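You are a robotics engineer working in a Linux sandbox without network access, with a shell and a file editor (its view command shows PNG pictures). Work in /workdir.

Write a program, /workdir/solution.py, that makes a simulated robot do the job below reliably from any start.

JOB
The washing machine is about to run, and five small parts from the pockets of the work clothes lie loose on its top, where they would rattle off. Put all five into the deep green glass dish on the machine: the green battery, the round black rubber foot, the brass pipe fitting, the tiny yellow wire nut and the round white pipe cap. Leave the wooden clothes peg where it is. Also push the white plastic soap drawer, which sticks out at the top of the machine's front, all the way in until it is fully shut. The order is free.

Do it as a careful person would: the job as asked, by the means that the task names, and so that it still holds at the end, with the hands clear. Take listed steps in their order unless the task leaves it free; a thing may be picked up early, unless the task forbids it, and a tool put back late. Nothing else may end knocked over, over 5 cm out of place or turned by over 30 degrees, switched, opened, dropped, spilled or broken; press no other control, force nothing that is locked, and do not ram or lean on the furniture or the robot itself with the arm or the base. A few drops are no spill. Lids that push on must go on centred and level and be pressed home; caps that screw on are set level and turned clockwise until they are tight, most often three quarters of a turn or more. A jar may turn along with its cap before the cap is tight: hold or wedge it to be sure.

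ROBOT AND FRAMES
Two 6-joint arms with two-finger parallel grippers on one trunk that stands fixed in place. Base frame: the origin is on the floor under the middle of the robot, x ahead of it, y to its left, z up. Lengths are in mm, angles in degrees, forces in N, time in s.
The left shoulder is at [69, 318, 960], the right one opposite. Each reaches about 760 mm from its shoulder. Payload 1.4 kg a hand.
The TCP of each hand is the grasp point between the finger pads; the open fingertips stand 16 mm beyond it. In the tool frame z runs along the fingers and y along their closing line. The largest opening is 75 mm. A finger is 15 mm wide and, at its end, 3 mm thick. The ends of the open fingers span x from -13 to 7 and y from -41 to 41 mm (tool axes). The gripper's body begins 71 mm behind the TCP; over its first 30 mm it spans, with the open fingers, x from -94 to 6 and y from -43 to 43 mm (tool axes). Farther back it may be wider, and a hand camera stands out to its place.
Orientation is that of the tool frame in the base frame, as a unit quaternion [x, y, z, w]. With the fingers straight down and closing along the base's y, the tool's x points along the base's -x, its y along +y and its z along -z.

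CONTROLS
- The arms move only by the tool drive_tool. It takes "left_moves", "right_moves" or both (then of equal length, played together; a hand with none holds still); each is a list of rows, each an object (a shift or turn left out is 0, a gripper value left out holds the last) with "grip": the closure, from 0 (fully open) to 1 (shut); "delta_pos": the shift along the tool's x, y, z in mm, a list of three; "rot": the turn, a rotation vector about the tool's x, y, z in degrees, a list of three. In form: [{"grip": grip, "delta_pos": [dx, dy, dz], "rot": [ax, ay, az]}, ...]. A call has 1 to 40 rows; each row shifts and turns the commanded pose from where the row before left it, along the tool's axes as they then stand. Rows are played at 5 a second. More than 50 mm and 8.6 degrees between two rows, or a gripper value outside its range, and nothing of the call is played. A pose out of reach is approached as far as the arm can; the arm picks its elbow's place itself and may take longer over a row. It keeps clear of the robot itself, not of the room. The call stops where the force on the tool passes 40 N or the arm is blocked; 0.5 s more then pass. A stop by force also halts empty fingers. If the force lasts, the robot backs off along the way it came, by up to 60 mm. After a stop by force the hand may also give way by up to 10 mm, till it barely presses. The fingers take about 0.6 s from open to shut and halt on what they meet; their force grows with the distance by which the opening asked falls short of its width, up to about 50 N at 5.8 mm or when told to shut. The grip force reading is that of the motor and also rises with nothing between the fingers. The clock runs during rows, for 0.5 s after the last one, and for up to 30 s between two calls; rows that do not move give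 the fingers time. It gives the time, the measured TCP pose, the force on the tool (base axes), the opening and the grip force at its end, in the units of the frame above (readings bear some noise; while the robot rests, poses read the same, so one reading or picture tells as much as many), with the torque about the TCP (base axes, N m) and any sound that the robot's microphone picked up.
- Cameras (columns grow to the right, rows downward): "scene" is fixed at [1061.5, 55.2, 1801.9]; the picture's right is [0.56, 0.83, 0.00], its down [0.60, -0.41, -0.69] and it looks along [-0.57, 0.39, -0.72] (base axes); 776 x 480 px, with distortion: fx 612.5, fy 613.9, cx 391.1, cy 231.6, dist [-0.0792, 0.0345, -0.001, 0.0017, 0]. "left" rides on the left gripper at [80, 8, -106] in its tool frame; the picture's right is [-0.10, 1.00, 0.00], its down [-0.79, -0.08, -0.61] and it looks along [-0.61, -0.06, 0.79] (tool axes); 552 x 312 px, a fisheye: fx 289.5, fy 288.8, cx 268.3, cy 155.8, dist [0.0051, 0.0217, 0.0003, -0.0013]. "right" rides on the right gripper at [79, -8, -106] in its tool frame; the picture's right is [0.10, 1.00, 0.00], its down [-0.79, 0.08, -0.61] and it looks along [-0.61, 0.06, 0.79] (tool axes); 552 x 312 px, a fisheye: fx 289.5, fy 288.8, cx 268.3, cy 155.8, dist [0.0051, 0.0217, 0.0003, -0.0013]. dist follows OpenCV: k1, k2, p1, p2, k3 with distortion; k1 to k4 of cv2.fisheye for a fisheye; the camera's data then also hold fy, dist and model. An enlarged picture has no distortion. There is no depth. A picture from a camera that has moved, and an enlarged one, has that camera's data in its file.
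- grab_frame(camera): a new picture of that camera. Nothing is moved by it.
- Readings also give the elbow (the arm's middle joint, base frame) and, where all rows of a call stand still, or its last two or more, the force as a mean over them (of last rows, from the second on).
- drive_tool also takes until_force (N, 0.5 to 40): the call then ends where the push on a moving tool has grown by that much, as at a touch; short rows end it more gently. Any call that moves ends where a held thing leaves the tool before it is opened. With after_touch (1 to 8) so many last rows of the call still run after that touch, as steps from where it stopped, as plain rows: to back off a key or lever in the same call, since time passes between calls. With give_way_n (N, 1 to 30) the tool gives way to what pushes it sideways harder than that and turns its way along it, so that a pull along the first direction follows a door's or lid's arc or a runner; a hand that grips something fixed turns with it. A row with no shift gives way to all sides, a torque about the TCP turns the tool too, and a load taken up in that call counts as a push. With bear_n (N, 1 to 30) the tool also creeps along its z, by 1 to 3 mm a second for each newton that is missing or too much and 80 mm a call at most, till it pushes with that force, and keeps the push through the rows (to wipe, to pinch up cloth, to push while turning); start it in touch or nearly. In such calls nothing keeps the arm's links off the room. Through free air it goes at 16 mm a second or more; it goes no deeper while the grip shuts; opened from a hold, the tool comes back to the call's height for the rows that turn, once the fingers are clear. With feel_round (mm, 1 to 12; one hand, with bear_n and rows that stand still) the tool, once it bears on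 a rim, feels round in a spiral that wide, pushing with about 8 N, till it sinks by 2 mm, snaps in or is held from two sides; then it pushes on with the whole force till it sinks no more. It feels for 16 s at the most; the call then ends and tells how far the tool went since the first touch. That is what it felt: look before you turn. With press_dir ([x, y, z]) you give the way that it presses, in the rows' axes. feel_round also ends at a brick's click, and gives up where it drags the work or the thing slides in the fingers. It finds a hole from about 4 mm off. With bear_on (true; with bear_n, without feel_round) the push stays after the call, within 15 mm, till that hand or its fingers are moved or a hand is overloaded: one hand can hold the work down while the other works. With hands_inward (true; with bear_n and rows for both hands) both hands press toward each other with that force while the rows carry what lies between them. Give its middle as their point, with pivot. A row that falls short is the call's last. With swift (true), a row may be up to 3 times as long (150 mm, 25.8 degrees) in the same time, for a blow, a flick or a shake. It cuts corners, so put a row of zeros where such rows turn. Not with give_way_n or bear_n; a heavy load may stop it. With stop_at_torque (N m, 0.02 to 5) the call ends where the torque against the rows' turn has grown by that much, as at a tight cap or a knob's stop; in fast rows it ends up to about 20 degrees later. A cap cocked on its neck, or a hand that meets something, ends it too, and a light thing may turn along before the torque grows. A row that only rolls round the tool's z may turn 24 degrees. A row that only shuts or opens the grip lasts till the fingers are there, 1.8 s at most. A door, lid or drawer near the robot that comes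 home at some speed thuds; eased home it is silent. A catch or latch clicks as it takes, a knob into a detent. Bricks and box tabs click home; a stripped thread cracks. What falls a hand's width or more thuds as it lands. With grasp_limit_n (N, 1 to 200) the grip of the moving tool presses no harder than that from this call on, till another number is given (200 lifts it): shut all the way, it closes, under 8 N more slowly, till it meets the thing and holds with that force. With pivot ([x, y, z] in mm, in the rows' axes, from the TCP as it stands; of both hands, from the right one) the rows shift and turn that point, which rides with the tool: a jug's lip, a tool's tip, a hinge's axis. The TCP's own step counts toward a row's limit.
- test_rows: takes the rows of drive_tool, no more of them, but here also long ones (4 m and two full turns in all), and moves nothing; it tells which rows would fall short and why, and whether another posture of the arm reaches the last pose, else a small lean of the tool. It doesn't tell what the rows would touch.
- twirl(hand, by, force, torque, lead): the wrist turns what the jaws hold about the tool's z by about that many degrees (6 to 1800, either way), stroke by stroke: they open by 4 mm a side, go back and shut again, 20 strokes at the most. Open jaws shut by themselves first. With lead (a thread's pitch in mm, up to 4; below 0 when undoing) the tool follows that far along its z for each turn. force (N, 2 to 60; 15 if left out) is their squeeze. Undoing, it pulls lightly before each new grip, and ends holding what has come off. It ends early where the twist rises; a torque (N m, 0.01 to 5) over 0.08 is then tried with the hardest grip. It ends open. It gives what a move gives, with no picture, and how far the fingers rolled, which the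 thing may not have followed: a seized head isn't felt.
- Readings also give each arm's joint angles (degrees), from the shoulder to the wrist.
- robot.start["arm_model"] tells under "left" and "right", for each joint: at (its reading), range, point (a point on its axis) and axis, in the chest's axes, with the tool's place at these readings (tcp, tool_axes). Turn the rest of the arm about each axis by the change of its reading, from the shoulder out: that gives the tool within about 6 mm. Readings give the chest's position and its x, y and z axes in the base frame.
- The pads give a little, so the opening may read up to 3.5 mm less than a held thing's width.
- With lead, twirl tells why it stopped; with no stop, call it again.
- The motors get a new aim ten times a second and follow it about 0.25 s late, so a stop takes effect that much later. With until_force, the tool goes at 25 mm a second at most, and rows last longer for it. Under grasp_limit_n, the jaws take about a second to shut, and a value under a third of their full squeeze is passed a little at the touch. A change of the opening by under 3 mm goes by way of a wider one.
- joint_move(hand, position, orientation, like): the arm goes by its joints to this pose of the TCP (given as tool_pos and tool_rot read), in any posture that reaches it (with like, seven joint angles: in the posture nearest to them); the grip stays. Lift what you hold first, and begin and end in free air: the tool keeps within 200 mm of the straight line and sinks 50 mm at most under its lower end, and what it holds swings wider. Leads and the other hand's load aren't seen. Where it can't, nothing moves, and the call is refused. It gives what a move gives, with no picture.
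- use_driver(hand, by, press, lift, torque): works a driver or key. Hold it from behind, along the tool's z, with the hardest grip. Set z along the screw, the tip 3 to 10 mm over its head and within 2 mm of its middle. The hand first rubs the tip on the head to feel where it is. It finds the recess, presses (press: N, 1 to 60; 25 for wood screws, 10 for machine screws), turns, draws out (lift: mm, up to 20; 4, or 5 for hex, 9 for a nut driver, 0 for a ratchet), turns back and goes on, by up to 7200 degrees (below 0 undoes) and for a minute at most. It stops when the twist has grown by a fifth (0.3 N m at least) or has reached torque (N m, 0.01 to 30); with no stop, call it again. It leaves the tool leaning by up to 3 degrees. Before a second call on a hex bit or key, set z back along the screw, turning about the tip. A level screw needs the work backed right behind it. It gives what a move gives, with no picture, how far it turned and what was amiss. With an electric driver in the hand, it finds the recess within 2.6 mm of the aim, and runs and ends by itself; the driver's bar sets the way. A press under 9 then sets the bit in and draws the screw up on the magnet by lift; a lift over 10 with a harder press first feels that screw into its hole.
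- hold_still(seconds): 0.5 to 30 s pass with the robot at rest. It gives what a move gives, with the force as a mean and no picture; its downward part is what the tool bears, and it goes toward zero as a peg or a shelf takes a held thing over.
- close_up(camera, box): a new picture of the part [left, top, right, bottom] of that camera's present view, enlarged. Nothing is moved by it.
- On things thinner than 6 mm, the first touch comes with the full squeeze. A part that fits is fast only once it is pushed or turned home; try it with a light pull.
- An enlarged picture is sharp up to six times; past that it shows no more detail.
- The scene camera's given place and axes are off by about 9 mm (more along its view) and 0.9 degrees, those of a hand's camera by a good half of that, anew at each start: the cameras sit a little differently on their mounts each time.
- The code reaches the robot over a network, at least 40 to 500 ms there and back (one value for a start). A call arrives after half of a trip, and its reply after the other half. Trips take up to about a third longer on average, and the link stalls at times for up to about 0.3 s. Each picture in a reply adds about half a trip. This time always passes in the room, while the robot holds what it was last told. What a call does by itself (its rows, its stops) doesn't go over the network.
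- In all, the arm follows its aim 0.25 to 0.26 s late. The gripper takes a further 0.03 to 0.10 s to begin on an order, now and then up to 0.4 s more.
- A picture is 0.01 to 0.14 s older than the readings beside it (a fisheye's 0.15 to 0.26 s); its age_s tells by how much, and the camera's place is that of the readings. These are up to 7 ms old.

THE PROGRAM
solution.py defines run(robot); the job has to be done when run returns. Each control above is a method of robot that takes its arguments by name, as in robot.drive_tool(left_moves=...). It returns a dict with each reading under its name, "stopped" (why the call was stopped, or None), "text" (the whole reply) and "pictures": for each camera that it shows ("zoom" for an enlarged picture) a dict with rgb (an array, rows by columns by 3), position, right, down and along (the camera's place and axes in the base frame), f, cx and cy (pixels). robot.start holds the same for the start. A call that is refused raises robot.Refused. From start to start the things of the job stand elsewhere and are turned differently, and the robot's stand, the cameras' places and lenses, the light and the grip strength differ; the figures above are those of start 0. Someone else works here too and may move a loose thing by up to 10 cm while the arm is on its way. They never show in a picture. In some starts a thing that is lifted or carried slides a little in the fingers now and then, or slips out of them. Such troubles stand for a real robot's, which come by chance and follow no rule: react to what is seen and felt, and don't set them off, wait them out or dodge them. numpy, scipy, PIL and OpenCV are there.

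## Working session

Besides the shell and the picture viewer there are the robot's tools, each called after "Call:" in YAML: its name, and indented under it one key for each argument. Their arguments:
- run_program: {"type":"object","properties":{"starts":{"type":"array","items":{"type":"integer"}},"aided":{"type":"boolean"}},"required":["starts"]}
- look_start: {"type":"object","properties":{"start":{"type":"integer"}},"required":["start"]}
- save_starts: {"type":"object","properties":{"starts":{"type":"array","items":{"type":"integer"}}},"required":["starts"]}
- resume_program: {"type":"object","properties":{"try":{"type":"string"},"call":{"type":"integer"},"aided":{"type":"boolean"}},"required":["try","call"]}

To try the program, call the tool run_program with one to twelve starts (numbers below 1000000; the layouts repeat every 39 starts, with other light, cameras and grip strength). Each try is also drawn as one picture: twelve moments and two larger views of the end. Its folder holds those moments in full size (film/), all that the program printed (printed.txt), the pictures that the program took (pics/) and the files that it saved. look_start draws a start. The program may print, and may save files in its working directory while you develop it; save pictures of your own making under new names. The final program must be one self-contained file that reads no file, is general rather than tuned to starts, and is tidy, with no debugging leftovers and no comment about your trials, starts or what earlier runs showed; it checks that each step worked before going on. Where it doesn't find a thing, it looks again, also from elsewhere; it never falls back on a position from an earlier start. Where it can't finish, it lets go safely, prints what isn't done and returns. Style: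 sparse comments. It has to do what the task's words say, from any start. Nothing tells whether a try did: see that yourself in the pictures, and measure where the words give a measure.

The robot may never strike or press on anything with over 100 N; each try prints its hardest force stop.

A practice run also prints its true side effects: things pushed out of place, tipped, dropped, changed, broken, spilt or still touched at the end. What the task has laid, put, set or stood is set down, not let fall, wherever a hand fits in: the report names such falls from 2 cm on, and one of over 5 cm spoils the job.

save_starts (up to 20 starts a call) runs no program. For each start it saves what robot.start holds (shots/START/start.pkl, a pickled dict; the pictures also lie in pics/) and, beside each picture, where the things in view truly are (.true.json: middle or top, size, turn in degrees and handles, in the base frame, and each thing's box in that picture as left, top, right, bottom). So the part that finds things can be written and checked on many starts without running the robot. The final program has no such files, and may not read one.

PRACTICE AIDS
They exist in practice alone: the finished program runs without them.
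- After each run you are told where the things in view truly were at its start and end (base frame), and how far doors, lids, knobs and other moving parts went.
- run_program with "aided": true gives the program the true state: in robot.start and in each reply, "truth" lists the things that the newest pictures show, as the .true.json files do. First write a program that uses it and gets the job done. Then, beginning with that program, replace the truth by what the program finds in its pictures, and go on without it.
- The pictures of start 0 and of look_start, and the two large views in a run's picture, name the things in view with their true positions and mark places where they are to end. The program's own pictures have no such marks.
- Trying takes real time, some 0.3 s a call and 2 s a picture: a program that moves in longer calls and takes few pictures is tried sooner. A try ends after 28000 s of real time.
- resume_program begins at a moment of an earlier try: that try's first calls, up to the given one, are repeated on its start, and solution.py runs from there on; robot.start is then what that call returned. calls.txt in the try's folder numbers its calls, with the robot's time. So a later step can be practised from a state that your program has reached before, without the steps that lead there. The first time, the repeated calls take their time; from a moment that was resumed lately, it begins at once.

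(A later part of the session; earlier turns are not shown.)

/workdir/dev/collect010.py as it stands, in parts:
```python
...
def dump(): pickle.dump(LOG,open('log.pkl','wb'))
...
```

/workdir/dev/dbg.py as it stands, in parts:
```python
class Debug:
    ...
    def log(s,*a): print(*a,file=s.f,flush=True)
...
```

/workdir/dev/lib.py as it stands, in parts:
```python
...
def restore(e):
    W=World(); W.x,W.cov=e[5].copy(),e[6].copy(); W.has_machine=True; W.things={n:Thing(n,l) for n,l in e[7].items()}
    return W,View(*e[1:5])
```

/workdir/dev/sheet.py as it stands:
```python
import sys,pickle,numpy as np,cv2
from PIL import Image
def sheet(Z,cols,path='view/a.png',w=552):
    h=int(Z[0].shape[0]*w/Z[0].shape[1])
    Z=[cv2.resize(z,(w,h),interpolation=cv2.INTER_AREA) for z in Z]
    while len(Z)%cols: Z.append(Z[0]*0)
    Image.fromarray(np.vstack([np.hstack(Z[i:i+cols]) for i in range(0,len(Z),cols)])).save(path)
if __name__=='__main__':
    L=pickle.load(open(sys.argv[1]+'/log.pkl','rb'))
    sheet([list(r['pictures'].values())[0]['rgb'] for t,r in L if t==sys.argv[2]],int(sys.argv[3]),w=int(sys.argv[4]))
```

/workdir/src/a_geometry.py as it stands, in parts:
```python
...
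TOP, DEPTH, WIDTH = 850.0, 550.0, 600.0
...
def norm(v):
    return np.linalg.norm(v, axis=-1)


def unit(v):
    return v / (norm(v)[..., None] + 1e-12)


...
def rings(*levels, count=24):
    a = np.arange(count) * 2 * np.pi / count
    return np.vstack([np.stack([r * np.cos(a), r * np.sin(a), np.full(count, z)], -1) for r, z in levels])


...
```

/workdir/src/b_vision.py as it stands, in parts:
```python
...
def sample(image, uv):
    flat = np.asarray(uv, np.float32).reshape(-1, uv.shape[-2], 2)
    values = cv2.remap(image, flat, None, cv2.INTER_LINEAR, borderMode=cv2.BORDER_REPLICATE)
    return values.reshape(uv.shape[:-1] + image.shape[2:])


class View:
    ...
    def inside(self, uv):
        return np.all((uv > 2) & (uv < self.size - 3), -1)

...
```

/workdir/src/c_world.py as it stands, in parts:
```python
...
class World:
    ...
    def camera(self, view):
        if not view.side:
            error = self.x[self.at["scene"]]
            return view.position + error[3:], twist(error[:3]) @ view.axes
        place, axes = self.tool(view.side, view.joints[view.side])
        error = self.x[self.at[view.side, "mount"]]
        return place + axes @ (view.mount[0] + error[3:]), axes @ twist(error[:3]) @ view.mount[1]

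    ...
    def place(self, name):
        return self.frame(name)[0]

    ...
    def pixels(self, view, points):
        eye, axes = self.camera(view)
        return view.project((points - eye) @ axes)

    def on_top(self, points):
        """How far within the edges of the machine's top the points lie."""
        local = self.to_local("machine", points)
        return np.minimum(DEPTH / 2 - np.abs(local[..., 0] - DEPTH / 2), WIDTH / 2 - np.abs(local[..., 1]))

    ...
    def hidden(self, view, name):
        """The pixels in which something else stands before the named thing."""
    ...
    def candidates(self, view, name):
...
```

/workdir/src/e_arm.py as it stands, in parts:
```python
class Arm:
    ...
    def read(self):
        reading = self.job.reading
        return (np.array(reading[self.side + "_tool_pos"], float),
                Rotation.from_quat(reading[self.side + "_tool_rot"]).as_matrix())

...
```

```bash
cd /workdir && ls runs | tail -20; ls runs/013_start65; grep -vE '^    mv|miss' runs/013_start65/dbg.txt | cut -c1-220 | head -80; cat dev/show.py dev/lib.py
```

```text
010_start24
010_start26
010_start33
010_start5
010_start7
011_start1
012_start0
012_start12
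012_start14
012_start16
012_start24
012_start9
013_start42
013_start44
013_start48
013_start63
013_start65
013_start72
013_start75
013_start77
calls.txt
dbg.txt
film
film.png
pics
printed.txt
solution.py
v001.jpg
v002.jpg
v003.jpg
v004.jpg
v005.jpg
v006.jpg
v007.jpg
v008.jpg
v009.jpg
v010.jpg
v011.jpg
v012.jpg
v013.jpg
v014.jpg
v015.jpg
v016.jpg
v017.jpg
v018.jpg
v019.jpg
v020.jpg
v021.jpg
v022.jpg
v023.jpg
v024.jpg
v025.jpg
v026.jpg
v027.jpg
v028.jpg
v029.jpg
v030.jpg
views.pkl
  look 1 None ['dish'] 
  look 2 None ['dish'] 
  look 3 None ['dish'] 
  look 4 None ['dish'] 
  FOUND [('fitting', '', [616.0, 22.0, 0.0]), ('cap', 'L', [1084.0, -383.0, 271.0]), ('foot', '', [613.0, -54.0, 0.0]), ('nut', '', [721.0, 1.0, 0.0]), ('peg', '', [802.0, -244.0, 181.0]), ('battery', 'L', [590.0, -320.0
  drawer view 99.0 0.38
  look 5 right ['dish', 'fitting', 'nut', 'foot', 'peg']  slack [-0.2 -0.  -0.  -0.   0.2  0.1] mount [ 1.2  0.7 -4.4]
PLAN push 99.0 right cost 0.6 tilt 70 lean 0 [553.9  88.  801.4] q [ 48.  62.  77. -21.  44.  20.] gap 0
  look 6 right ['dish', 'fitting', 'foot', 'peg']  slack [-0.1 -0.2  0.  -0.4  0.  -0.9] mount [ 1.4  0.8 -4.4]
  push 5 -25.073303167535872 -1.4999932104043772
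  push 10 -20.70339287130139 -0.798191109228454
  push 15 -14.345393854074606 -0.0981942777064112
  push 20 -8.57360917636194 0.3024056682860501
  push 25 -4.178818338178731 0.29909600725393465
  push 30 -3.871196114157713 4.0120170254375465
  push 35 -3.533125601332518 6.310502223346023
  push 40 -3.2083399935908496 9.714097372903709
  push 45 -2.7686817413295595 12.71919872439846
drawer short 2.8 True
PLAN battery right cost 0.2 tilt 22 lean 0 [ 585.8 -320.4  868.5] q [-2. 51. 57. 50.  3.  8.] gap 36.2
  look 7 right ['dish', 'nut', 'battery']  slack [ 0.1 -0.1  0.1  0.   0.9 -0.2] mount [ 1.5  0.6 -4.2]
  look 8 None ['dish', 'fitting', 'nut', 'foot', 'cap'] 
  look 9 right ['dish', 'nut', 'battery']  slack [ 0.1  0.   0.2  0.5  1.  -0.4] mount [ 1.5  0.9 -4.2]
  gap 13.4
PLAN release right cost 92.1 tilt 72 lean 0 [ 752.1 -102.7  944. ] q [16. 62. 47. -1.  0.  0.] gap 24.4
  look 10 right ['dish']  slack [-0.  -0.1 -0.   0.7 -1.2 -0.4] mount [ 1.5  0.8 -4.3]
  look 11 None ['cap', 'peg'] 
PLAN foot right cost 0.4 tilt 38 lean 0 [607.6 -58.4 870.9] q [24. 54. 55. 32. -0. -0.] gap 51.6
  look 12 right ['dish', 'fitting', 'nut', 'foot', 'peg']  slack [-0.1 -0.1 -0.1  0.2 -0.9  0.4] mount [ 1.5  0.8 -4.2]
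  look 13 None ['dish', 'cap', 'peg'] 
  look 14 right ['dish', 'fitting', 'nut', 'foot', 'peg']  slack [-0.1 -0.1 -0.  -0.1 -1.1  0.5] mount [ 1.5  0.8 -4.1]
  gap 28.2
PLAN release right cost 101.0 tilt 80 lean 0 [766.8 -89.  947. ] q [ 17.  65.  48. -13.   1.   0.] gap 39.2
  look 15 right ['dish']  slack [ 0.2 -0.1  0.  -0.8  1.4  0.2] mount [ 1.6  0.7 -4. ]
  look 16 None ['cap', 'peg'] 
PLAN fitting right cost 0.9 tilt 48 lean 0 [610.7  17.8 869.9] q [30. 56. 58. 18.  0.  0.] gap 51.0
  look 17 right ['dish', 'fitting', 'nut']  slack [-0.1 -0.  -0.1  0.4 -1.2 -0.7] mount [ 1.6  0.7 -4. ]
  look 18 None ['dish', 'nut', 'cap', 'peg'] 
  look 19 right ['dish', 'fitting', 'nut']  slack [-0.2 -0.1 -0.1  0.2 -1.  -0.3] mount [ 1.6  0.7 -4. ]
  gap 20.2
PLAN release right cost 104.9 tilt 76 lean 0 [ 767.9 -116.   947. ] q [14. 64. 45. -6. -2. -0.] gap 31.2
  look 20 right ['dish']  slack [ 0.1 -0.1  0.1 -0.9  1.4 -0.2] mount [ 1.7  0.7 -4. ]
  look 21 None ['cap', 'peg'] 
PLAN nut right cost 17.9 tilt 56 lean -30 [713.   -4.7 875.2] q [ 26.  72.  36.  11.  -4. -37.] gap 27.6
  look 22 right ['nut']  slack [-0.4 -0.2 -0.3  0.7 -1.4  0.4] mount [ 1.5  0.6 -4.2]
  look 23 None ['dish', 'cap', 'peg'] 
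  look 24 right ['nut']  slack [-0.4 -0.2 -0.1  0.5 -1.4  0.3] mount [ 1.4  0.6 -4.4]
  gap 9.0
PLAN release right cost 85.3 tilt 68 lean 0 [ 737.6 -106.2  947. ] q [16. 59. 48.  4.  0.  0.] gap 20.0
  look 25 right ['dish']  slack [ 0.1 -0.1  0.2 -0.8  1.7 -0.2] mount [ 1.4  0.6 -4.4]
  look 26 None ['cap', 'peg'] 
  look 27 None ['dish', 'cap', 'peg'] 
  look 28 None ['dish', 'peg'] 
  look 29 None ['dish', 'cap', 'peg'] 
  look 30 None ['dish'] 
  drawer view 4.5 0.11
import sys,cv2,glob
sys.path.insert(0,'dev'); from sheet import sheet
# show.py cols width start:n ...
def rd(a):
    s,n=a.split(':'); d=sorted(glob.glob('runs/*_start'+s))[-1] if '_' not in s else 'runs/'+s
    return cv2.imread('%s/v%03d.jpg'%(d,int(n)) if n.isdigit() else sorted(glob.glob(d+'/film/*'))[int(n[1:])])[...,::-1]
Z=[rd(a) for a in sys.argv[3:]]
Z=[cv2.copyMakeBorder(z,0,max(0,int(z.shape[1]*0.6)-z.shape[0]),0,max(0,int(z.shape[0]/0.6)-z.shape[1]),0) for z in Z]
sheet(Z,int(sys.argv[1]),w=int(sys.argv[2]))
import sys,glob,pickle,json,os,time
sys.path.insert(0,'/workdir/dev')
from sheet import sheet
for f in sorted(glob.glob('/workdir/src/*.py')): exec(compile(open(f).read(),f,'exec'))
np.set_printoptions(precision=1, suppress=True, linewidth=200)
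def truth(r):
    T=r['truth']['things'] if isinstance(r['truth'],dict) else r['truth']
    return {t['name'].split()[-1].replace('nipple','fitting'):t for t in T}
def jts(r): return {h:inverse(h,np.array(r[h+'_tool_pos']),Rotation.from_quat(r[h+'_tool_rot']).as_matrix()) for h in SHOULDERS}
def gaps(r): return {h:r[h+'_grip_width'] for h in SHOULDERS}
def true_machine(T):
    ax=-unit(np.array(T['drawer']['axis'])); ay=np.cross(UP,ax); O=np.array(T['drawer']['handles'][0])+ax*(25+T['drawer']['now'])-ay*190
    return np.array([O[0],O[1],bearing(ax)])
def draw(W,view,k=1):
    im=cv2.resize(np.ascontiguousarray(view.picture['rgb']),None,fx=k,fy=k,interpolation=cv2.INTER_CUBIC)
    for n in list(W.things)+['machine']*int(W.has_machine)+['fingers']*bool(view.side):
        p,uv,nr,l=W.contour(view,n)
        for a,b in zip(uv,nr):
            if np.abs(a).max()<3000: cv2.line(im,tuple(int(v) for v in (a+.5)*k),tuple(int(v) for v in (a+.5)*k+b*2),(255,0,0),1)
    return im
def alltruth(L):
    T={}
    for t,r in L:
        if 'truth' in r:
            for k,v in truth(r).items(): T.setdefault(k,v)
    return T
def errs(W,T): return ' '.join('%s%s(%.0f,%.0f)'%(n[:3],'L'*W.things[n].lying,*(W.place(n)-T[n]['centre'])[:2]) if n in W.things and n in T else n[:3]+('?' if n in W.things else '-') for n in SHAPES)
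class _D:
    def __getattr__(s,k): return lambda *a,**k:None
DBG=_D()
def restore(e):
    W=World(); W.x,W.cov=e[5].copy(),e[6].copy(); W.has_machine=True; W.things={n:Thing(n,l) for n,l in e[7].items()}
    return W,View(*e[1:5])
```

```bash
cd /workdir && python dev/show.py 2 900 65:1 65:2 65:3 65:4
```

```text
(no output)
```

View /workdir/view/a.png

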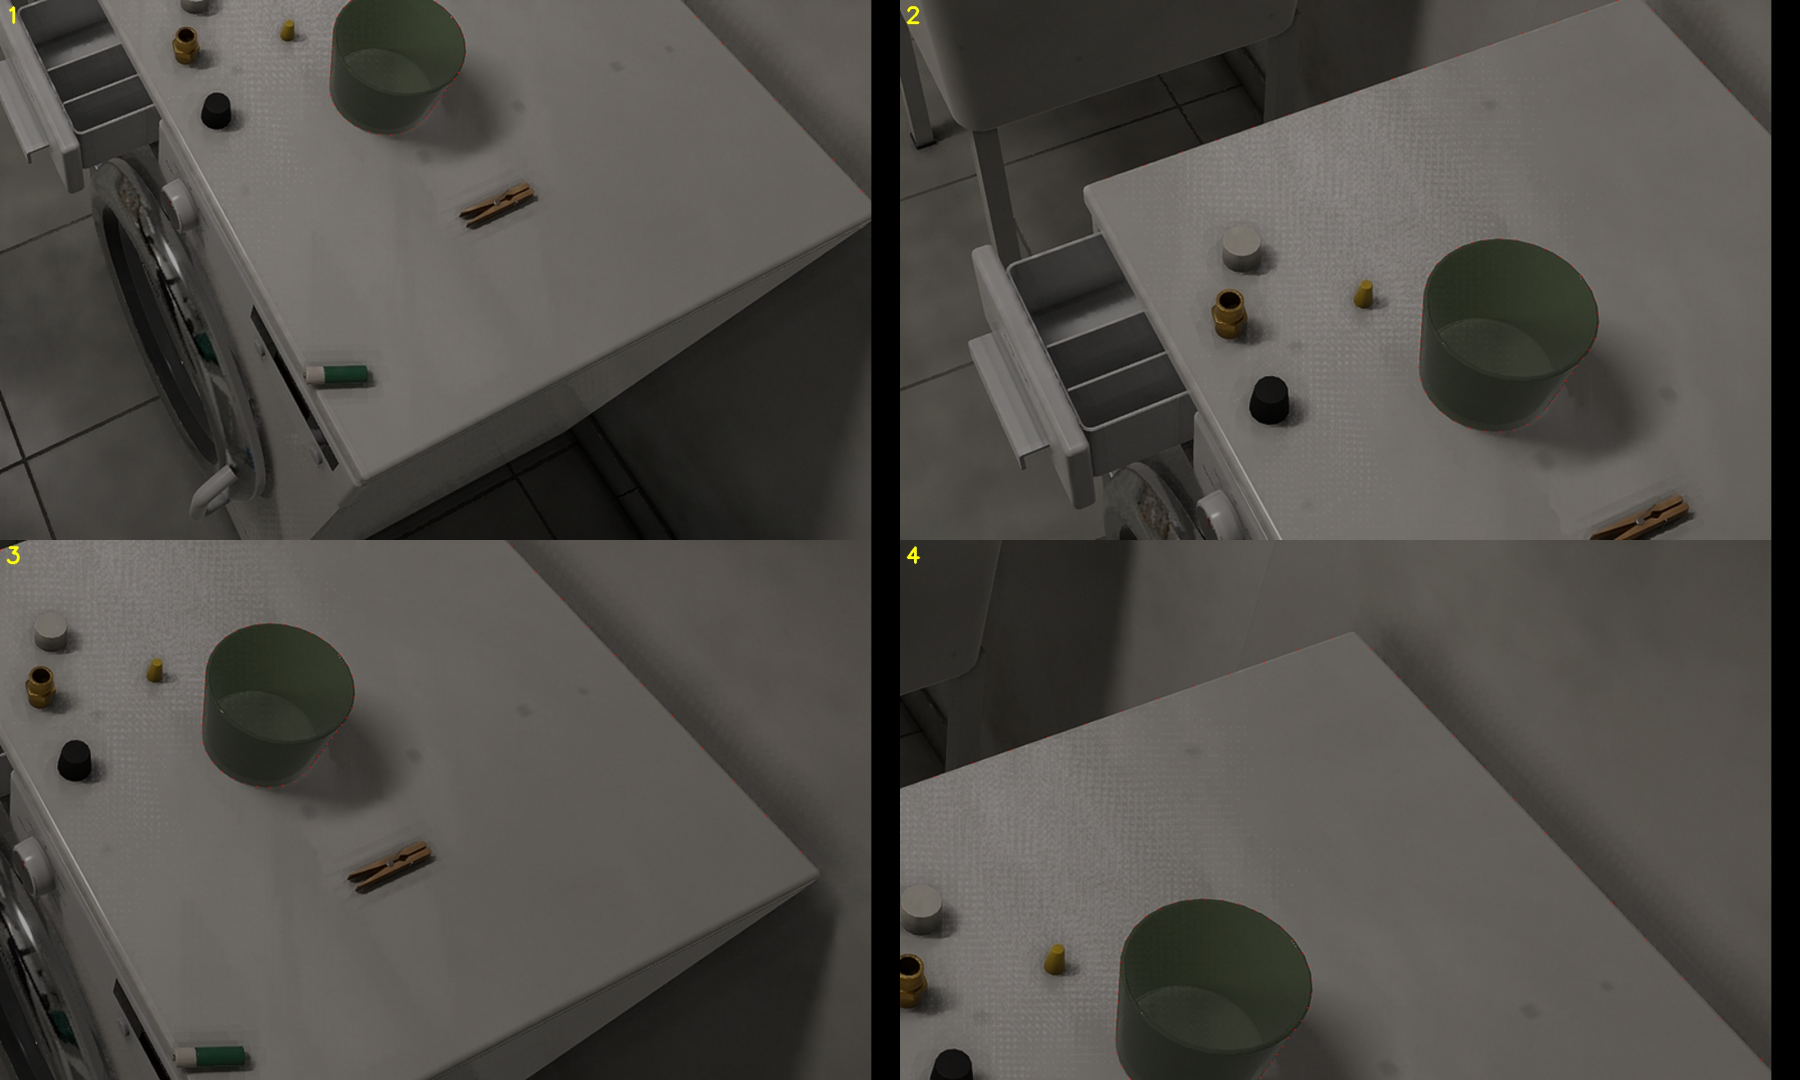

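```bash
cd /workdir && cat dev/t11.py; grep -n "" runs/013_start65/printed.txt | head; grep FOUND runs/013_start72/dbg.txt | cut -c1-400; ls runs/013_start65/pics | head; ls shots | head -50; nproc
```

```text
exec(open('/workdir/dev/lib.py').read())
import collections
S=collections.defaultdict(list); N=collections.defaultdict(list); rng=np.random.default_rng(0)
for d in sorted(glob.glob('runs/%s_*'%sys.argv[1])):
    for e in pickle.load(open(d+'/views.pkl','rb')):
        if e[0]=='drawer': continue
        W,v=restore(e)
        for n in W.things:
            if v.side and norm(W.place(n)-v.position)>230: continue
            m=W.match(v,n); k=(n,bool(v.side))
            if not m: continue
            S[k].append(m[0])
            if m[0]<SURE[n]: print(d,e[0],n,m[0])
            x=W.x.copy(); a=rng.uniform(0,6.3); W.x[W.at[n][:2]]+=np.array([np.cos(a),np.sin(a)])*rng.uniform(20,80); m=W.match(v,n); W.x=x
            if m: N[k].append(m[0])
for n in sorted(S): print(n,len(S[n]),np.percentile(S[n],[0,10,50])*100,len(N[n]),np.percentile(N[n],[50,90,100])*100 if N[n] else '')
1:Not done: pipe cap
  FOUND [('foot', '', [679.0, -327.0, 0.0]), ('nut', '', [629.0, -68.0, 0.0]), ('battery', 'L', [378.0, -300.0, 344.0]), ('peg', '', [623.0, -476.0, 134.0]), ('cap', '', [746.0, -63.0, 0.0]), ('fitting', '', [715.0, -146.0, 0.0])] LOST set()
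  FOUND [] LOST {'cap'}
  FOUND [('cap', '', [754.0, -74.0, 0.0])] LOST set()
000_left.json
000_left.png
000_right.json
000_right.png
000_scene.json
000_scene.png
007_zoom.json
007_zoom.png
008_zoom.json
008_zoom.png
0
1
10
11
12
13
14
15
16
17
18
19
2
20
21
22
23
24
25
26
27
28
29
3
30
31
32
33
34
35
36
37
38
39
4
5
7
8
9
2
```

```bash
cd /workdir && cat runs/013_start72/printed.txt; grep -vE '^    mv|miss|  push' runs/013_start72/dbg.txt | cut -c1-150 | tail -42
```

```text
things on the top are not where they were
the pipe cap lies outside the dish
Not done: pipe cap
  look 15 right ['dish']  slack [ 0.2 -0.1  0.1 -0.9  1.3 -0.1] mount [ 7.4 -1.2 -3.3]
  look 16 None ['cap', 'peg'] 
PLAN foot right cost 0.6 tilt 44 lean 0 [ 682.  -337.8  870.4] q [-3. 56. 56. 24. -0. -0.] gap 51.6
  look 17 right ['dish', 'fitting', 'foot', 'cap']  slack [ 0.   0.4 -0.3  0.4 -1.7  0.5] mount [ 7.3 -1.3 -3.5]
  look 18 None ['dish', 'cap', 'peg'] 
  look 19 right ['dish', 'fitting', 'foot', 'cap']  slack [ 0.1  0.2 -0.2  0.5 -1.4 -0.5] mount [ 7.3 -1.3 -3.5]
  gap 26.5
PLAN release right cost 99.0 tilt 80 lean 0 [ 798.5 -320.4  950. ] q [ -1.  65.  46. -12.   2.   0.] gap 37.5
  look 20 right ['dish']  slack [-0.2 -0.2 -0.1 -0.2 -1.7  0.1] mount [ 7.3 -1.4 -3.5]
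  look 21 None ['dish', 'peg'] 
PLAN fitting right cost 1.4 tilt 56 lean 0 [ 717.1 -158.4  873.3] q [12. 60. 54. 10.  0.  0.] gap 51.0
  look 22 right ['dish', 'fitting', 'cap']  slack [-0.1  0.1  0.4  1.1 -1.6 -0. ] mount [ 7.3 -1.5 -3.3]
  look 23 None ['dish', 'peg'] 
  look 24 right ['dish', 'fitting', 'cap']  slack [-0.2  0.1 -0.1 -0.3 -1.7  0.3] mount [ 7.2 -1.5 -3.3]
  gap 19.7
PLAN release right cost 104.7 tilt 84 lean 0 [ 807.  -356.5  950. ] q [ -5.  68.  44. -16.  -2.  -0.] gap 30.7
  look 25 right ['dish']  slack [0.1 0.  0.  0.1 1.7 0.6] mount [ 7.2 -1.5 -3.3]
  look 26 None ['cap', 'peg'] 
PLAN cap right cost 16.7 tilt 78 lean 15 [743.7 -69.9 871.3] q [27. 78. 36. -8. 44. 27.] gap 51.6
  look 27 right ['dish', 'cap']  slack [-0.  -0.  -0.  -0.4 -0.2  0.6] mount [ 7.2 -1.5 -3.2]
  look 28 None ['dish', 'peg'] 
  look 29 right [] GONE ['cap'] slack [0. 0. 0. 0. 0. 0.] mount [ 7.2 -1.5 -3.2]
  FOUND [] LOST {'cap'}
!! things on the top are not where they were
  look 30 None ['peg'] 
  look 31 None ['dish'] 
  look 32 None ['peg'] 
  look 33 None ['dish', 'peg'] 
  FOUND [('cap', '', [754.0, -74.0, 0.0])] LOST set()
PLAN cap right cost 16.7 tilt 78 lean 15 [743.9 -70.1 871.3] q [27. 79. 36. -8. 44. 27.] gap 51.6
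  look 34 right ['dish', 'cap']  slack [ 0.   0.   0.1 -0.5 -0.2  0.8] mount [ 7.1 -1.5 -3.2]
  look 35 None ['dish', 'peg'] 
  look 36 right [] GONE ['cap'] slack [0. 0. 0. 0. 0. 0.] mount [ 7.1 -1.5 -3.2]
  gap 31.0
PLAN release right cost 101.9 tilt 84 lean 0 [ 809.  -338.6  950. ] q [ -3.  69.  43. -16.  -0.  -0.] gap 42.0
  look 37 right ['dish']  slack [ 0.1 -0.   0.  -0.2  1.6  0.2] mount [ 7.1 -1.5 -3.2]
  look 38 None ['peg'] 
  look 39 None ['peg'] 
  look 40 None ['dish'] 
  look 41 None ['peg'] 
  look 42 None ['dish', 'peg'] 
  drawer view 3.0 0.11
```

```bash
cd /workdir && cat > dev/t14.py <<'E'
exec(open('/workdir/dev/lib.py').read())
import re
# cap candidates in every survey
def truecap(s):
    f=glob.glob('shots/%d/pics/*scene.true.json'%(s%39))
    J=json.load(open(f[0])); T=J['things'] if isinstance(J,dict) else J
    for t in T:
        if t['name'].endswith('cap'): return np.array(t['centre'])
crops=[]
for d in sorted(sum([glob.glob('runs/%s_*'%a) for a in sys.argv[1:]],[])):
    if not os.path.exists(d+'/views.pkl'): continue
    L=[e for e in pickle.load(open(d+'/views.pkl','rb')) if e[0]!='drawer']
    s=int(d.split('start')[1]); tc=truecap(s)
    for grp in (L[:4],L[-4:]):
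        out=[]
        for e in grp:
            if e[2]: continue
            W,v=restore(e); W.things.pop('cap',None)
            best={}
            for sc,_,sh,th,pose in W.candidates(v,'cap'):
                k=(round(pose[0]),round(pose[1]),th.lying)
                best[k]=max(best.get(k,0),sc)
            for k,sc in best.items():
                ok=tc is not None and norm(np.array(k[:2])-tc[:2])<35 and grp is not None
                out.append((sc,e[0],k,ok,W.on_top(np.array([k[0],k[1],TOP]))))
        out.sort(reverse=True)
        print(d[5:],'T',' '.join('%d:%.2f%s'%(o[1],o[0],'L'*o[2][2]) for o in out if o[3])[:60],'| F',' '.join('%d:%.2f%s(%d,%d e%.0f)'%(o[1],o[0],'L'*o[2][2],*o[2][:2],o[4]) for o in out if not o[3])[:100])
E
time python dev/t14.py 012 013
```

```text
012_start0 T 2:0.90 2:0.81L | F 1:0.44L(690,584 e272) 1:0.42L(645,260 e19) 3:0.40L(692,575 e275) 3:0.40L(693,574 e275) 4:0.36(698,92
012_start0 T  | F 32:0.52L(326,568 e20) 34:0.50L(676,578 e274) 32:0.44(326,568 e20) 31:0.44L(679,577 e273) 33:0.39L(68
012_start12 T 4:0.80 2:0.70 4:0.67L 2:0.59L | F 3:0.71L(-26,-696 e175) 1:0.71L(-7,-712 e197) 1:0.67L(53,-485 e5) 3:0.67L(-38,-695 e163) 2:0.65L(395,
012_start12 T  | F 32:0.64L(389,-534 e3) 31:0.64L(44,-472 e4) 32:0.58L(44,-472 e4) 32:0.54(389,-534 e3) 31:0.50L(-134,-
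012_start14 T 2:0.93 2:0.73L | F 4:0.45L(1086,155 e6) 1:0.42(586,-406 e7) 4:0.42(1086,155 e6) 1:0.42L(586,-406 e7) 2:0.38(600,-189 e2
012_start14 T  | F 32:0.45L(644,-450 e2) 35:0.45L(1076,143 e3) 32:0.43(644,-450 e2) 35:0.42(1076,143 e3) 34:0.34(1074,-
012_start16 T 4:0.86 2:0.86 3:0.75 2:0.64L 4:0.63L 3:0.55L 1:0.49L 1:0.43 | F 2:0.56L(594,267 e13) 2:0.48(594,267 e13) 3:0.47L(578,-142 e5) 2:0.46L(591,133 e13) 3:0.44(727,-261 e
012_start16 T  | F 56:0.65L(582,217 e6) 57:0.61L(576,-197 e0) 56:0.57L(588,262 e12) 55:0.54L(586,-291 e9) 57:0.53L(586,
012_start24 T 2:0.87 2:0.76L | F 1:0.59L(693,198 e13) 2:0.52L(393,503 e17) 1:0.44(693,198 e13) 4:0.39L(671,936 e12) 3:0.33(1049,554 e
012_start24 T  | F 64:0.59L(695,197 e12) 65:0.48L(527,350 e2) 64:0.44(695,197 e12) 66:0.33(1052,552 e34) 66:0.28(814,42
012_start9 T 2:0.95 2:0.94 4:0.94 2:0.66L 2:0.65L 4:0.62L | F 2:0.56L(487,348 e13) 1:0.53L(472,363 e12) 1:0.51L(675,166 e15) 4:0.46L(633,914 e4) 1:0.46(675,166 e1
012_start9 T  | F 76:0.52L(649,156 e13) 77:0.51L(485,319 e11) 77:0.51L(361,445 e12) 76:0.48(649,156 e13) 79:0.46L(616,
013_start42 T 3:0.60 2:0.58 1:0.56 3:0.49L 2:0.46L 1:0.45L | F 3:0.45(1057,-461 e9) 1:0.45L(1057,-463 e7) 3:0.45L(1057,-461 e9) 1:0.41(1057,-463 e7) 4:0.34(1062,91
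013_start42 T  | F 32:0.47(1061,-447 e8) 32:0.45L(1061,-447 e8) 34:0.44L(1061,-444 e11) 32:0.42L(802,-438 e15) 34:0.42(
013_start44 T 2:0.61 4:0.59 1:0.55 1:0.54L 3:0.53L 3:0.52 2:0.50L 4:0.44L | F 2:0.52L(747,256 e5) 2:0.52L(582,228 e8) 4:0.50L(746,256 e4) 3:0.47L(1082,-324 e18) 4:0.45L(692,-4 e1
013_start44 T 33:0.18 33:0.17L | F 36:0.50L(727,256 e8) 34:0.49L(564,226 e5) 35:0.44L(1083,-312 e16) 34:0.44(564,226 e5) 33:0.39L(818,-
013_start48 T 4:0.90 4:0.89 2:0.89 2:0.89 2:0.81L 4:0.81L 4:0.81L 2:0.78L | F 2:0.46L(421,413 e8) 1:0.44(668,185 e20) 1:0.40L(455,398 e20) 1:0.38L(668,185 e20) 1:0.38(455,398 e20
013_start48 T  | F 33:0.53L(344,460 e11) 33:0.44L(403,396 e8) 32:0.43(646,164 e19) 33:0.38(344,460 e11) 33:0.38(403,396
013_start63 T 3:1.00 2:1.00 3:0.59L 2:0.57L | F 3:0.54L(514,368 e8) 1:0.54L(513,370 e9) 2:0.52L(513,370 e9) 1:0.50L(694,201 e19) 1:0.45(694,201 e19)
013_start63 T  | F 34:0.53L(530,358 e8) 32:0.51L(530,361 e10) 33:0.51L(530,358 e8) 33:0.51L(318,584 e11) 32:0.50L(714,1
013_start65 T 3:0.59 4:0.57 3:0.56L 2:0.55 1:0.53L 3:0.53L 1:0.50 2:0.48L  | F 1:0.54L(578,-384 e9) 2:0.50L(573,167 e8) 2:0.45(573,167 e8) 1:0.40(619,0 e53) 1:0.38(578,-384 e9) 1:
013_start65 T 28:0.61 29:0.59 30:0.59 29:0.54L 29:0.53L 27:0.53L 28:0.52L  | F 29:0.59L(1084,-386 e14) 27:0.54L(578,-386 e9) 28:0.51L(572,165 e4) 28:0.43(572,165 e4) 27:0.40(578,-
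013_start72 T 4:0.89 4:0.86 2:0.84 2:0.84 4:0.82L 4:0.81L 2:0.78L 2:0.75L | F 4:0.70L(927,-224 e6) 2:0.69L(929,-224 e5) 4:0.49(927,-224 e6) 2:0.47(929,-224 e5) 1:0.46L(281,-398 e
013_start72 T  | F 40:0.69L(938,-234 e5) 42:0.68L(938,-234 e5) 40:0.47L(687,-19 e20) 40:0.46(938,-234 e5) 42:0.45(938,-
013_start75 T 2:0.91 2:0.65L 4:0.47 4:0.37L | F 1:0.46(897,-388 e17) 3:0.45(897,-386 e18) 3:0.43(918,-386 e18) 2:0.41L(576,-139 e18) 2:0.41(565,-37 
013_start75 T  | F 33:0.54L(562,-11 e9) 32:0.48(891,-394 e18) 32:0.45(909,-395 e17) 34:0.42(863,-394 e18) 32:0.39(569,-
013_start77 T 2:0.93 2:0.93 4:0.93 4:0.92 4:0.92 2:0.91 2:0.68L 2:0.67L 2: | F 1:0.57L(567,-93 e0) 2:0.56L(566,-92 e-0) 1:0.54L(583,-192 e17) 1:0.53L(583,-211 e17) 2:0.49(566,-92 
013_start77 T  | F 32:0.58L(565,-83 e-0) 33:0.56L(565,-84 e-0) 32:0.48L(578,-408 e16) 32:0.47(565,-83 e-0) 33:0.46(565,
real	1m28.455s
user	1m28.401s
sys	0m0.216s
```

```bash
cd /workdir && cat dev/sheet.py; cat > dev/t15.py <<'E'
exec(open('/workdir/dev/lib.py').read())
exec(open('/workdir/dev/t14.py').read().split('crops=[]')[0].split('\n',1)[1])
Z=[]
for d in sorted(sum([glob.glob('runs/%s_*'%a) for a in sys.argv[1:]],[])):
    L=[e for e in pickle.load(open(d+'/views.pkl','rb')) if e[0]!='drawer']
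    s=int(d.split('start')[1]); tc=truecap(s); best=(0,)
    for e in L[:4]:
        W,v=restore(e); W.things.pop('cap',None)
        for sc,_,sh,th,pose in W.candidates(v,'cap'):
            if norm(np.array(pose[:2])-tc[:2])<35 and not th.lying and sc>best[0]: best=(sc,v,W.pixels(v,np.array([*pose[:2],TOP+11]))+sh)
    c=best[2].round().astype(int); v=best[1]
    im=cv2.getRectSubPix(np.ascontiguousarray(v.picture['rgb']),(90,90),tuple(map(float,c)))
    im=np.clip(im*(170/np.median(im)),0,255).astype(np.uint8)
    im=cv2.resize(im,None,fx=4,fy=4,interpolation=cv2.INTER_NEAREST); cv2.putText(im,'%d %.2f %s'%(s,best[0],v.size),(5,20),0,.6,(255,0,0),2); Z.append(im)
sheet(Z,5,w=360)
E
python dev/t15.py 012 013
```

```text
import sys,pickle,numpy as np,cv2
from PIL import Image
def sheet(Z,cols,path='view/a.png',w=552):
    h=int(Z[0].shape[0]*w/Z[0].shape[1])
    Z=[cv2.resize(z,(w,h),interpolation=cv2.INTER_AREA) for z in Z]
    while len(Z)%cols: Z.append(Z[0]*0)
    Image.fromarray(np.vstack([np.hstack(Z[i:i+cols]) for i in range(0,len(Z),cols)])).save(path)
if __name__=='__main__':
    L=pickle.load(open(sys.argv[1]+'/log.pkl','rb'))
    sheet([list(r['pictures'].values())[0]['rgb'] for t,r in L if t==sys.argv[2]],int(sys.argv[3]),w=int(sys.argv[4]))
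```

View /workdir/view/a.png

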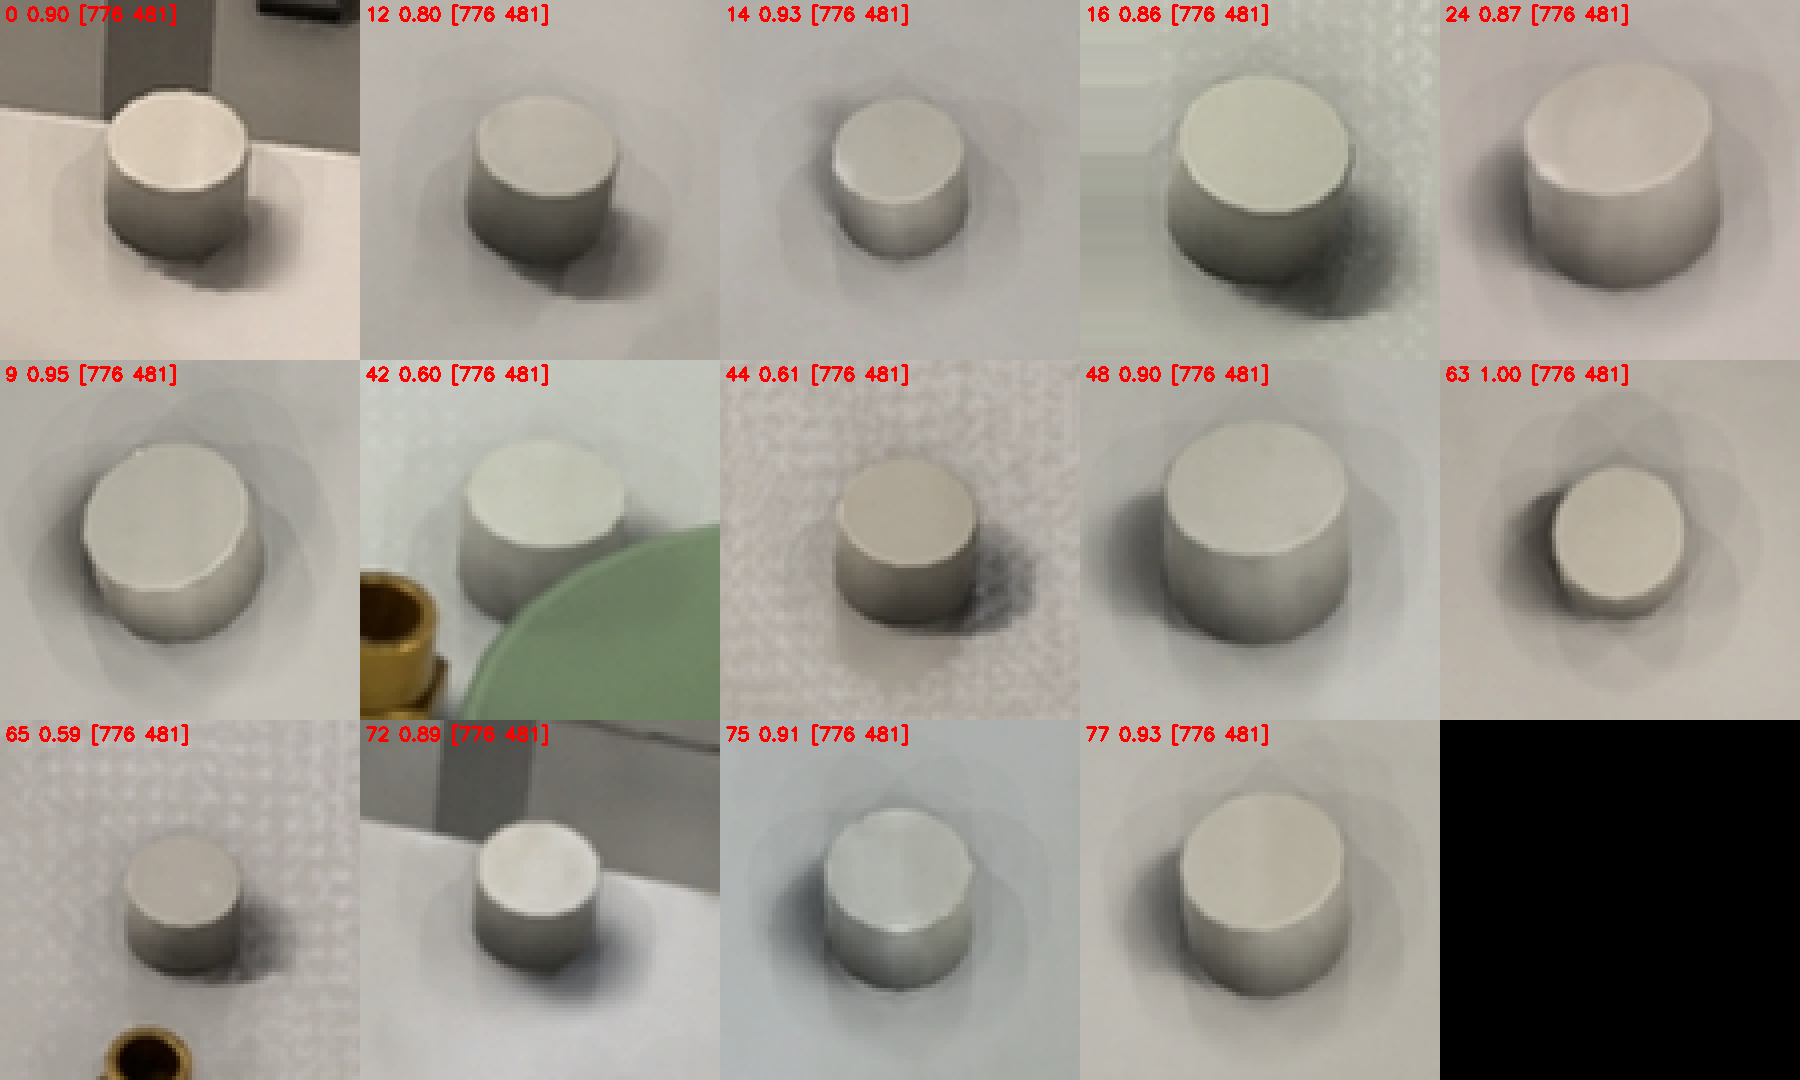

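```bash
cd /workdir && cat > dev/t16.py <<'E'
exec(open('/workdir/dev/lib.py').read())
exec(open('/workdir/dev/t14.py').read().split('crops=[]')[0].split('\n',1)[1])
def feats(W,v,pose,sh):
    W.x[W.at['cap']]=pose; mask=W.hidden(v,'cap'); p=W.place('cap'); d=unit((W.camera(v)[0]-p)[:2])
    wall=rings((14.8,5)); wall=wall[wall[:,:2]@d>5]; R=[]
    for pts in (rings((5,22),(11,22)),wall,rings((36,0))):
        uv=W.pixels(v,p+pts)+sh; ok=v.inside(uv)&(sample(mask,uv)==0)
        R.append(np.log(sample(v.value,uv)[ok]+.02) if ok.sum()>1 else np.array([np.nan]))
    f,w,a=R
    return np.array([np.ptp(np.percentile(f,[10,90])),np.median(f)-np.median(w),np.median(a)-np.median(w),np.median(f)-np.median(a),np.median(f)])
rows=[];Z=[]
for d in sorted(sum([glob.glob('runs/%s_*'%a) for a in sys.argv[1:]],[])):
    L=[e for e in pickle.load(open(d+'/views.pkl','rb')) if e[0]!='drawer']
    s=int(d.split('start')[1]); tc=truecap(s)
    for e in L[:6]+L[-4:]:
        W,v=restore(e); W.things.pop('cap',None)
        for sc,_,sh,th,pose in list(W.candidates(v,'cap')):
            if th.lying: continue
            ok=norm(np.array(pose[:2])-tc[:2])<35
            rows.append((ok,bool(v.side),sc,s,e[0],feats(W,v,pose,sh)))
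pickle.dump(rows,open('view/rows.pkl','wb'))
np.set_printoptions(precision=2)
for side in (False,True):
    for ok in (True,False):
        R=[r for r in rows if r[0]==ok and r[1]==side and r[2]>0.35]
        print('side',side,'true',ok,len(R)); 
        F=np.array([np.r_[r[2],r[5]] for r in R]); print(np.nanpercentile(F,[0,5,25,50,75,95,100],axis=0))
E
time python dev/t16.py 012 013
```

```text
side False true True 53
[[ 0.36  0.02 -0.81  0.02 -0.89 -0.75]
 [ 0.42  0.02 -0.74  0.05 -0.8  -0.7 ]
 [ 0.56  0.03  0.52  0.53 -0.03  0.03]
 [ 0.84  0.04  0.69  0.69 -0.01  0.05]
 [ 0.91  0.05  1.07  1.06  0.01  0.08]
 [ 0.94  0.91  1.13  1.12  0.06  0.1 ]
 [ 1.    1.07  1.16  1.17  0.06  0.11]]
side False true False 96
[[ 0.35  0.01 -1.01 -1.12 -0.82 -0.95]
 [ 0.36  0.02 -0.78 -0.8  -0.76 -0.9 ]
 [ 0.38  0.04 -0.14 -0.25 -0.04 -0.45]
 [ 0.42  0.12 -0.01 -0.04  0.02 -0.08]
 [ 0.45  0.32  0.   -0.    0.22  0.01]
 [ 0.49  0.75  0.27  0.16  0.62  0.06]
 [ 0.54  0.98  0.5   0.49  1.11  0.09]]
side True true True 19
[[ 0.43  0.01  0.35  0.47 -0.35 -0.2 ]
 [ 0.48  0.03  0.44  0.49 -0.29 -0.03]
 [ 0.54  0.05  0.51  0.61 -0.03  0.06]
 [ 0.58  0.08  0.72  0.76 -0.01  0.09]
 [ 0.76  0.14  0.88  0.86  0.02  0.12]
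 [ 0.94  0.39  1.05  1.03  0.02  0.14]
 [ 0.96  0.62  1.07  1.05  0.03  0.15]]
side True true False 74
[[ 0.36  0.01 -0.53 -0.4  -0.55 -0.44]
 [ 0.4   0.01 -0.43 -0.14 -0.39 -0.34]
 [ 0.47  0.07 -0.21 -0.02 -0.26 -0.17]
 [ 0.52  0.18 -0.15 -0.   -0.16 -0.1 ]
 [ 0.73  0.25 -0.08  0.01 -0.08  0.01]
 [ 0.81  0.34 -0.01  0.17  0.02  0.21]
 [ 0.86  0.84  0.23  0.49  0.3   0.25]]
real	2m4.577s
user	2m4.568s
sys	0m0.200s
```

```bash
cd /workdir && python - <<'E'
import pickle,numpy as np
np.set_printoptions(precision=2,suppress=True)
R=pickle.load(open('view/rows.pkl','rb'))
for r in R:
    m=min(r[5][1:3])
    if (not r[0] and not m<0.12 and r[2]>0.3) or (r[0] and r[2]>0.45 and not m>0.45): print(r[:2],'%.2f'%r[2],r[3:])
E
```

```text
(np.False_, True) 0.43 (0, 5, array([ 0.04,   nan,   nan,   nan, -0.09]))
(np.False_, False) 0.32 (16, 57, array([ 0.11,  0.68,  0.48,  0.2 , -0.01]))
(np.False_, True) 0.52 (24, 6, array([ 0.26,   nan,   nan, -0.28, -0.34]))
(np.False_, True) 0.52 (24, 6, array([ 0.27,   nan,   nan, -0.27, -0.34]))
(np.True_, False) 0.94 (9, 4, array([ 0.07,  0.44,  0.46, -0.01,  0.06]))
(np.False_, True) 0.50 (44, 5, array([ 0.26,   nan,   nan, -0.15, -0.06]))
(np.True_, True) 0.70 (44, 6, array([ 0.12,  0.35,  0.59, -0.24,  0.03]))
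(np.False_, True) 0.76 (48, 6, array([ 0.12,  0.23,  0.49, -0.26, -0.08]))
(np.False_, True) 0.75 (48, 6, array([ 0.12,  0.21,  0.48, -0.26, -0.08]))
(np.False_, True) 0.64 (48, 6, array([ 0.12,   nan,   nan, -0.24, -0.06]))
(np.False_, True) 0.43 (63, 5, array([ 0.34,   nan,   nan, -0.23, -0.25]))
(np.True_, False) 0.50 (65, 1, array([ 0.48, -0.73,  0.11, -0.85, -0.7 ]))
(np.True_, True) 0.50 (65, 5, array([ 0.62,   nan,   nan, -0.35, -0.2 ]))
(np.True_, False) 0.51 (65, 27, array([ 0.52, -0.81,  0.08, -0.89, -0.74]))
(np.False_, False) 0.36 (72, 1, array([ 0.56,  0.5 ,  0.46,  0.04, -0.08]))
(np.False_, False) 0.36 (72, 39, array([ 0.52,  0.5 ,  0.49,  0.  , -0.08]))
(np.True_, False) 0.47 (75, 4, array([ 0.77, -0.5 ,  0.04, -0.54, -0.41]))
```

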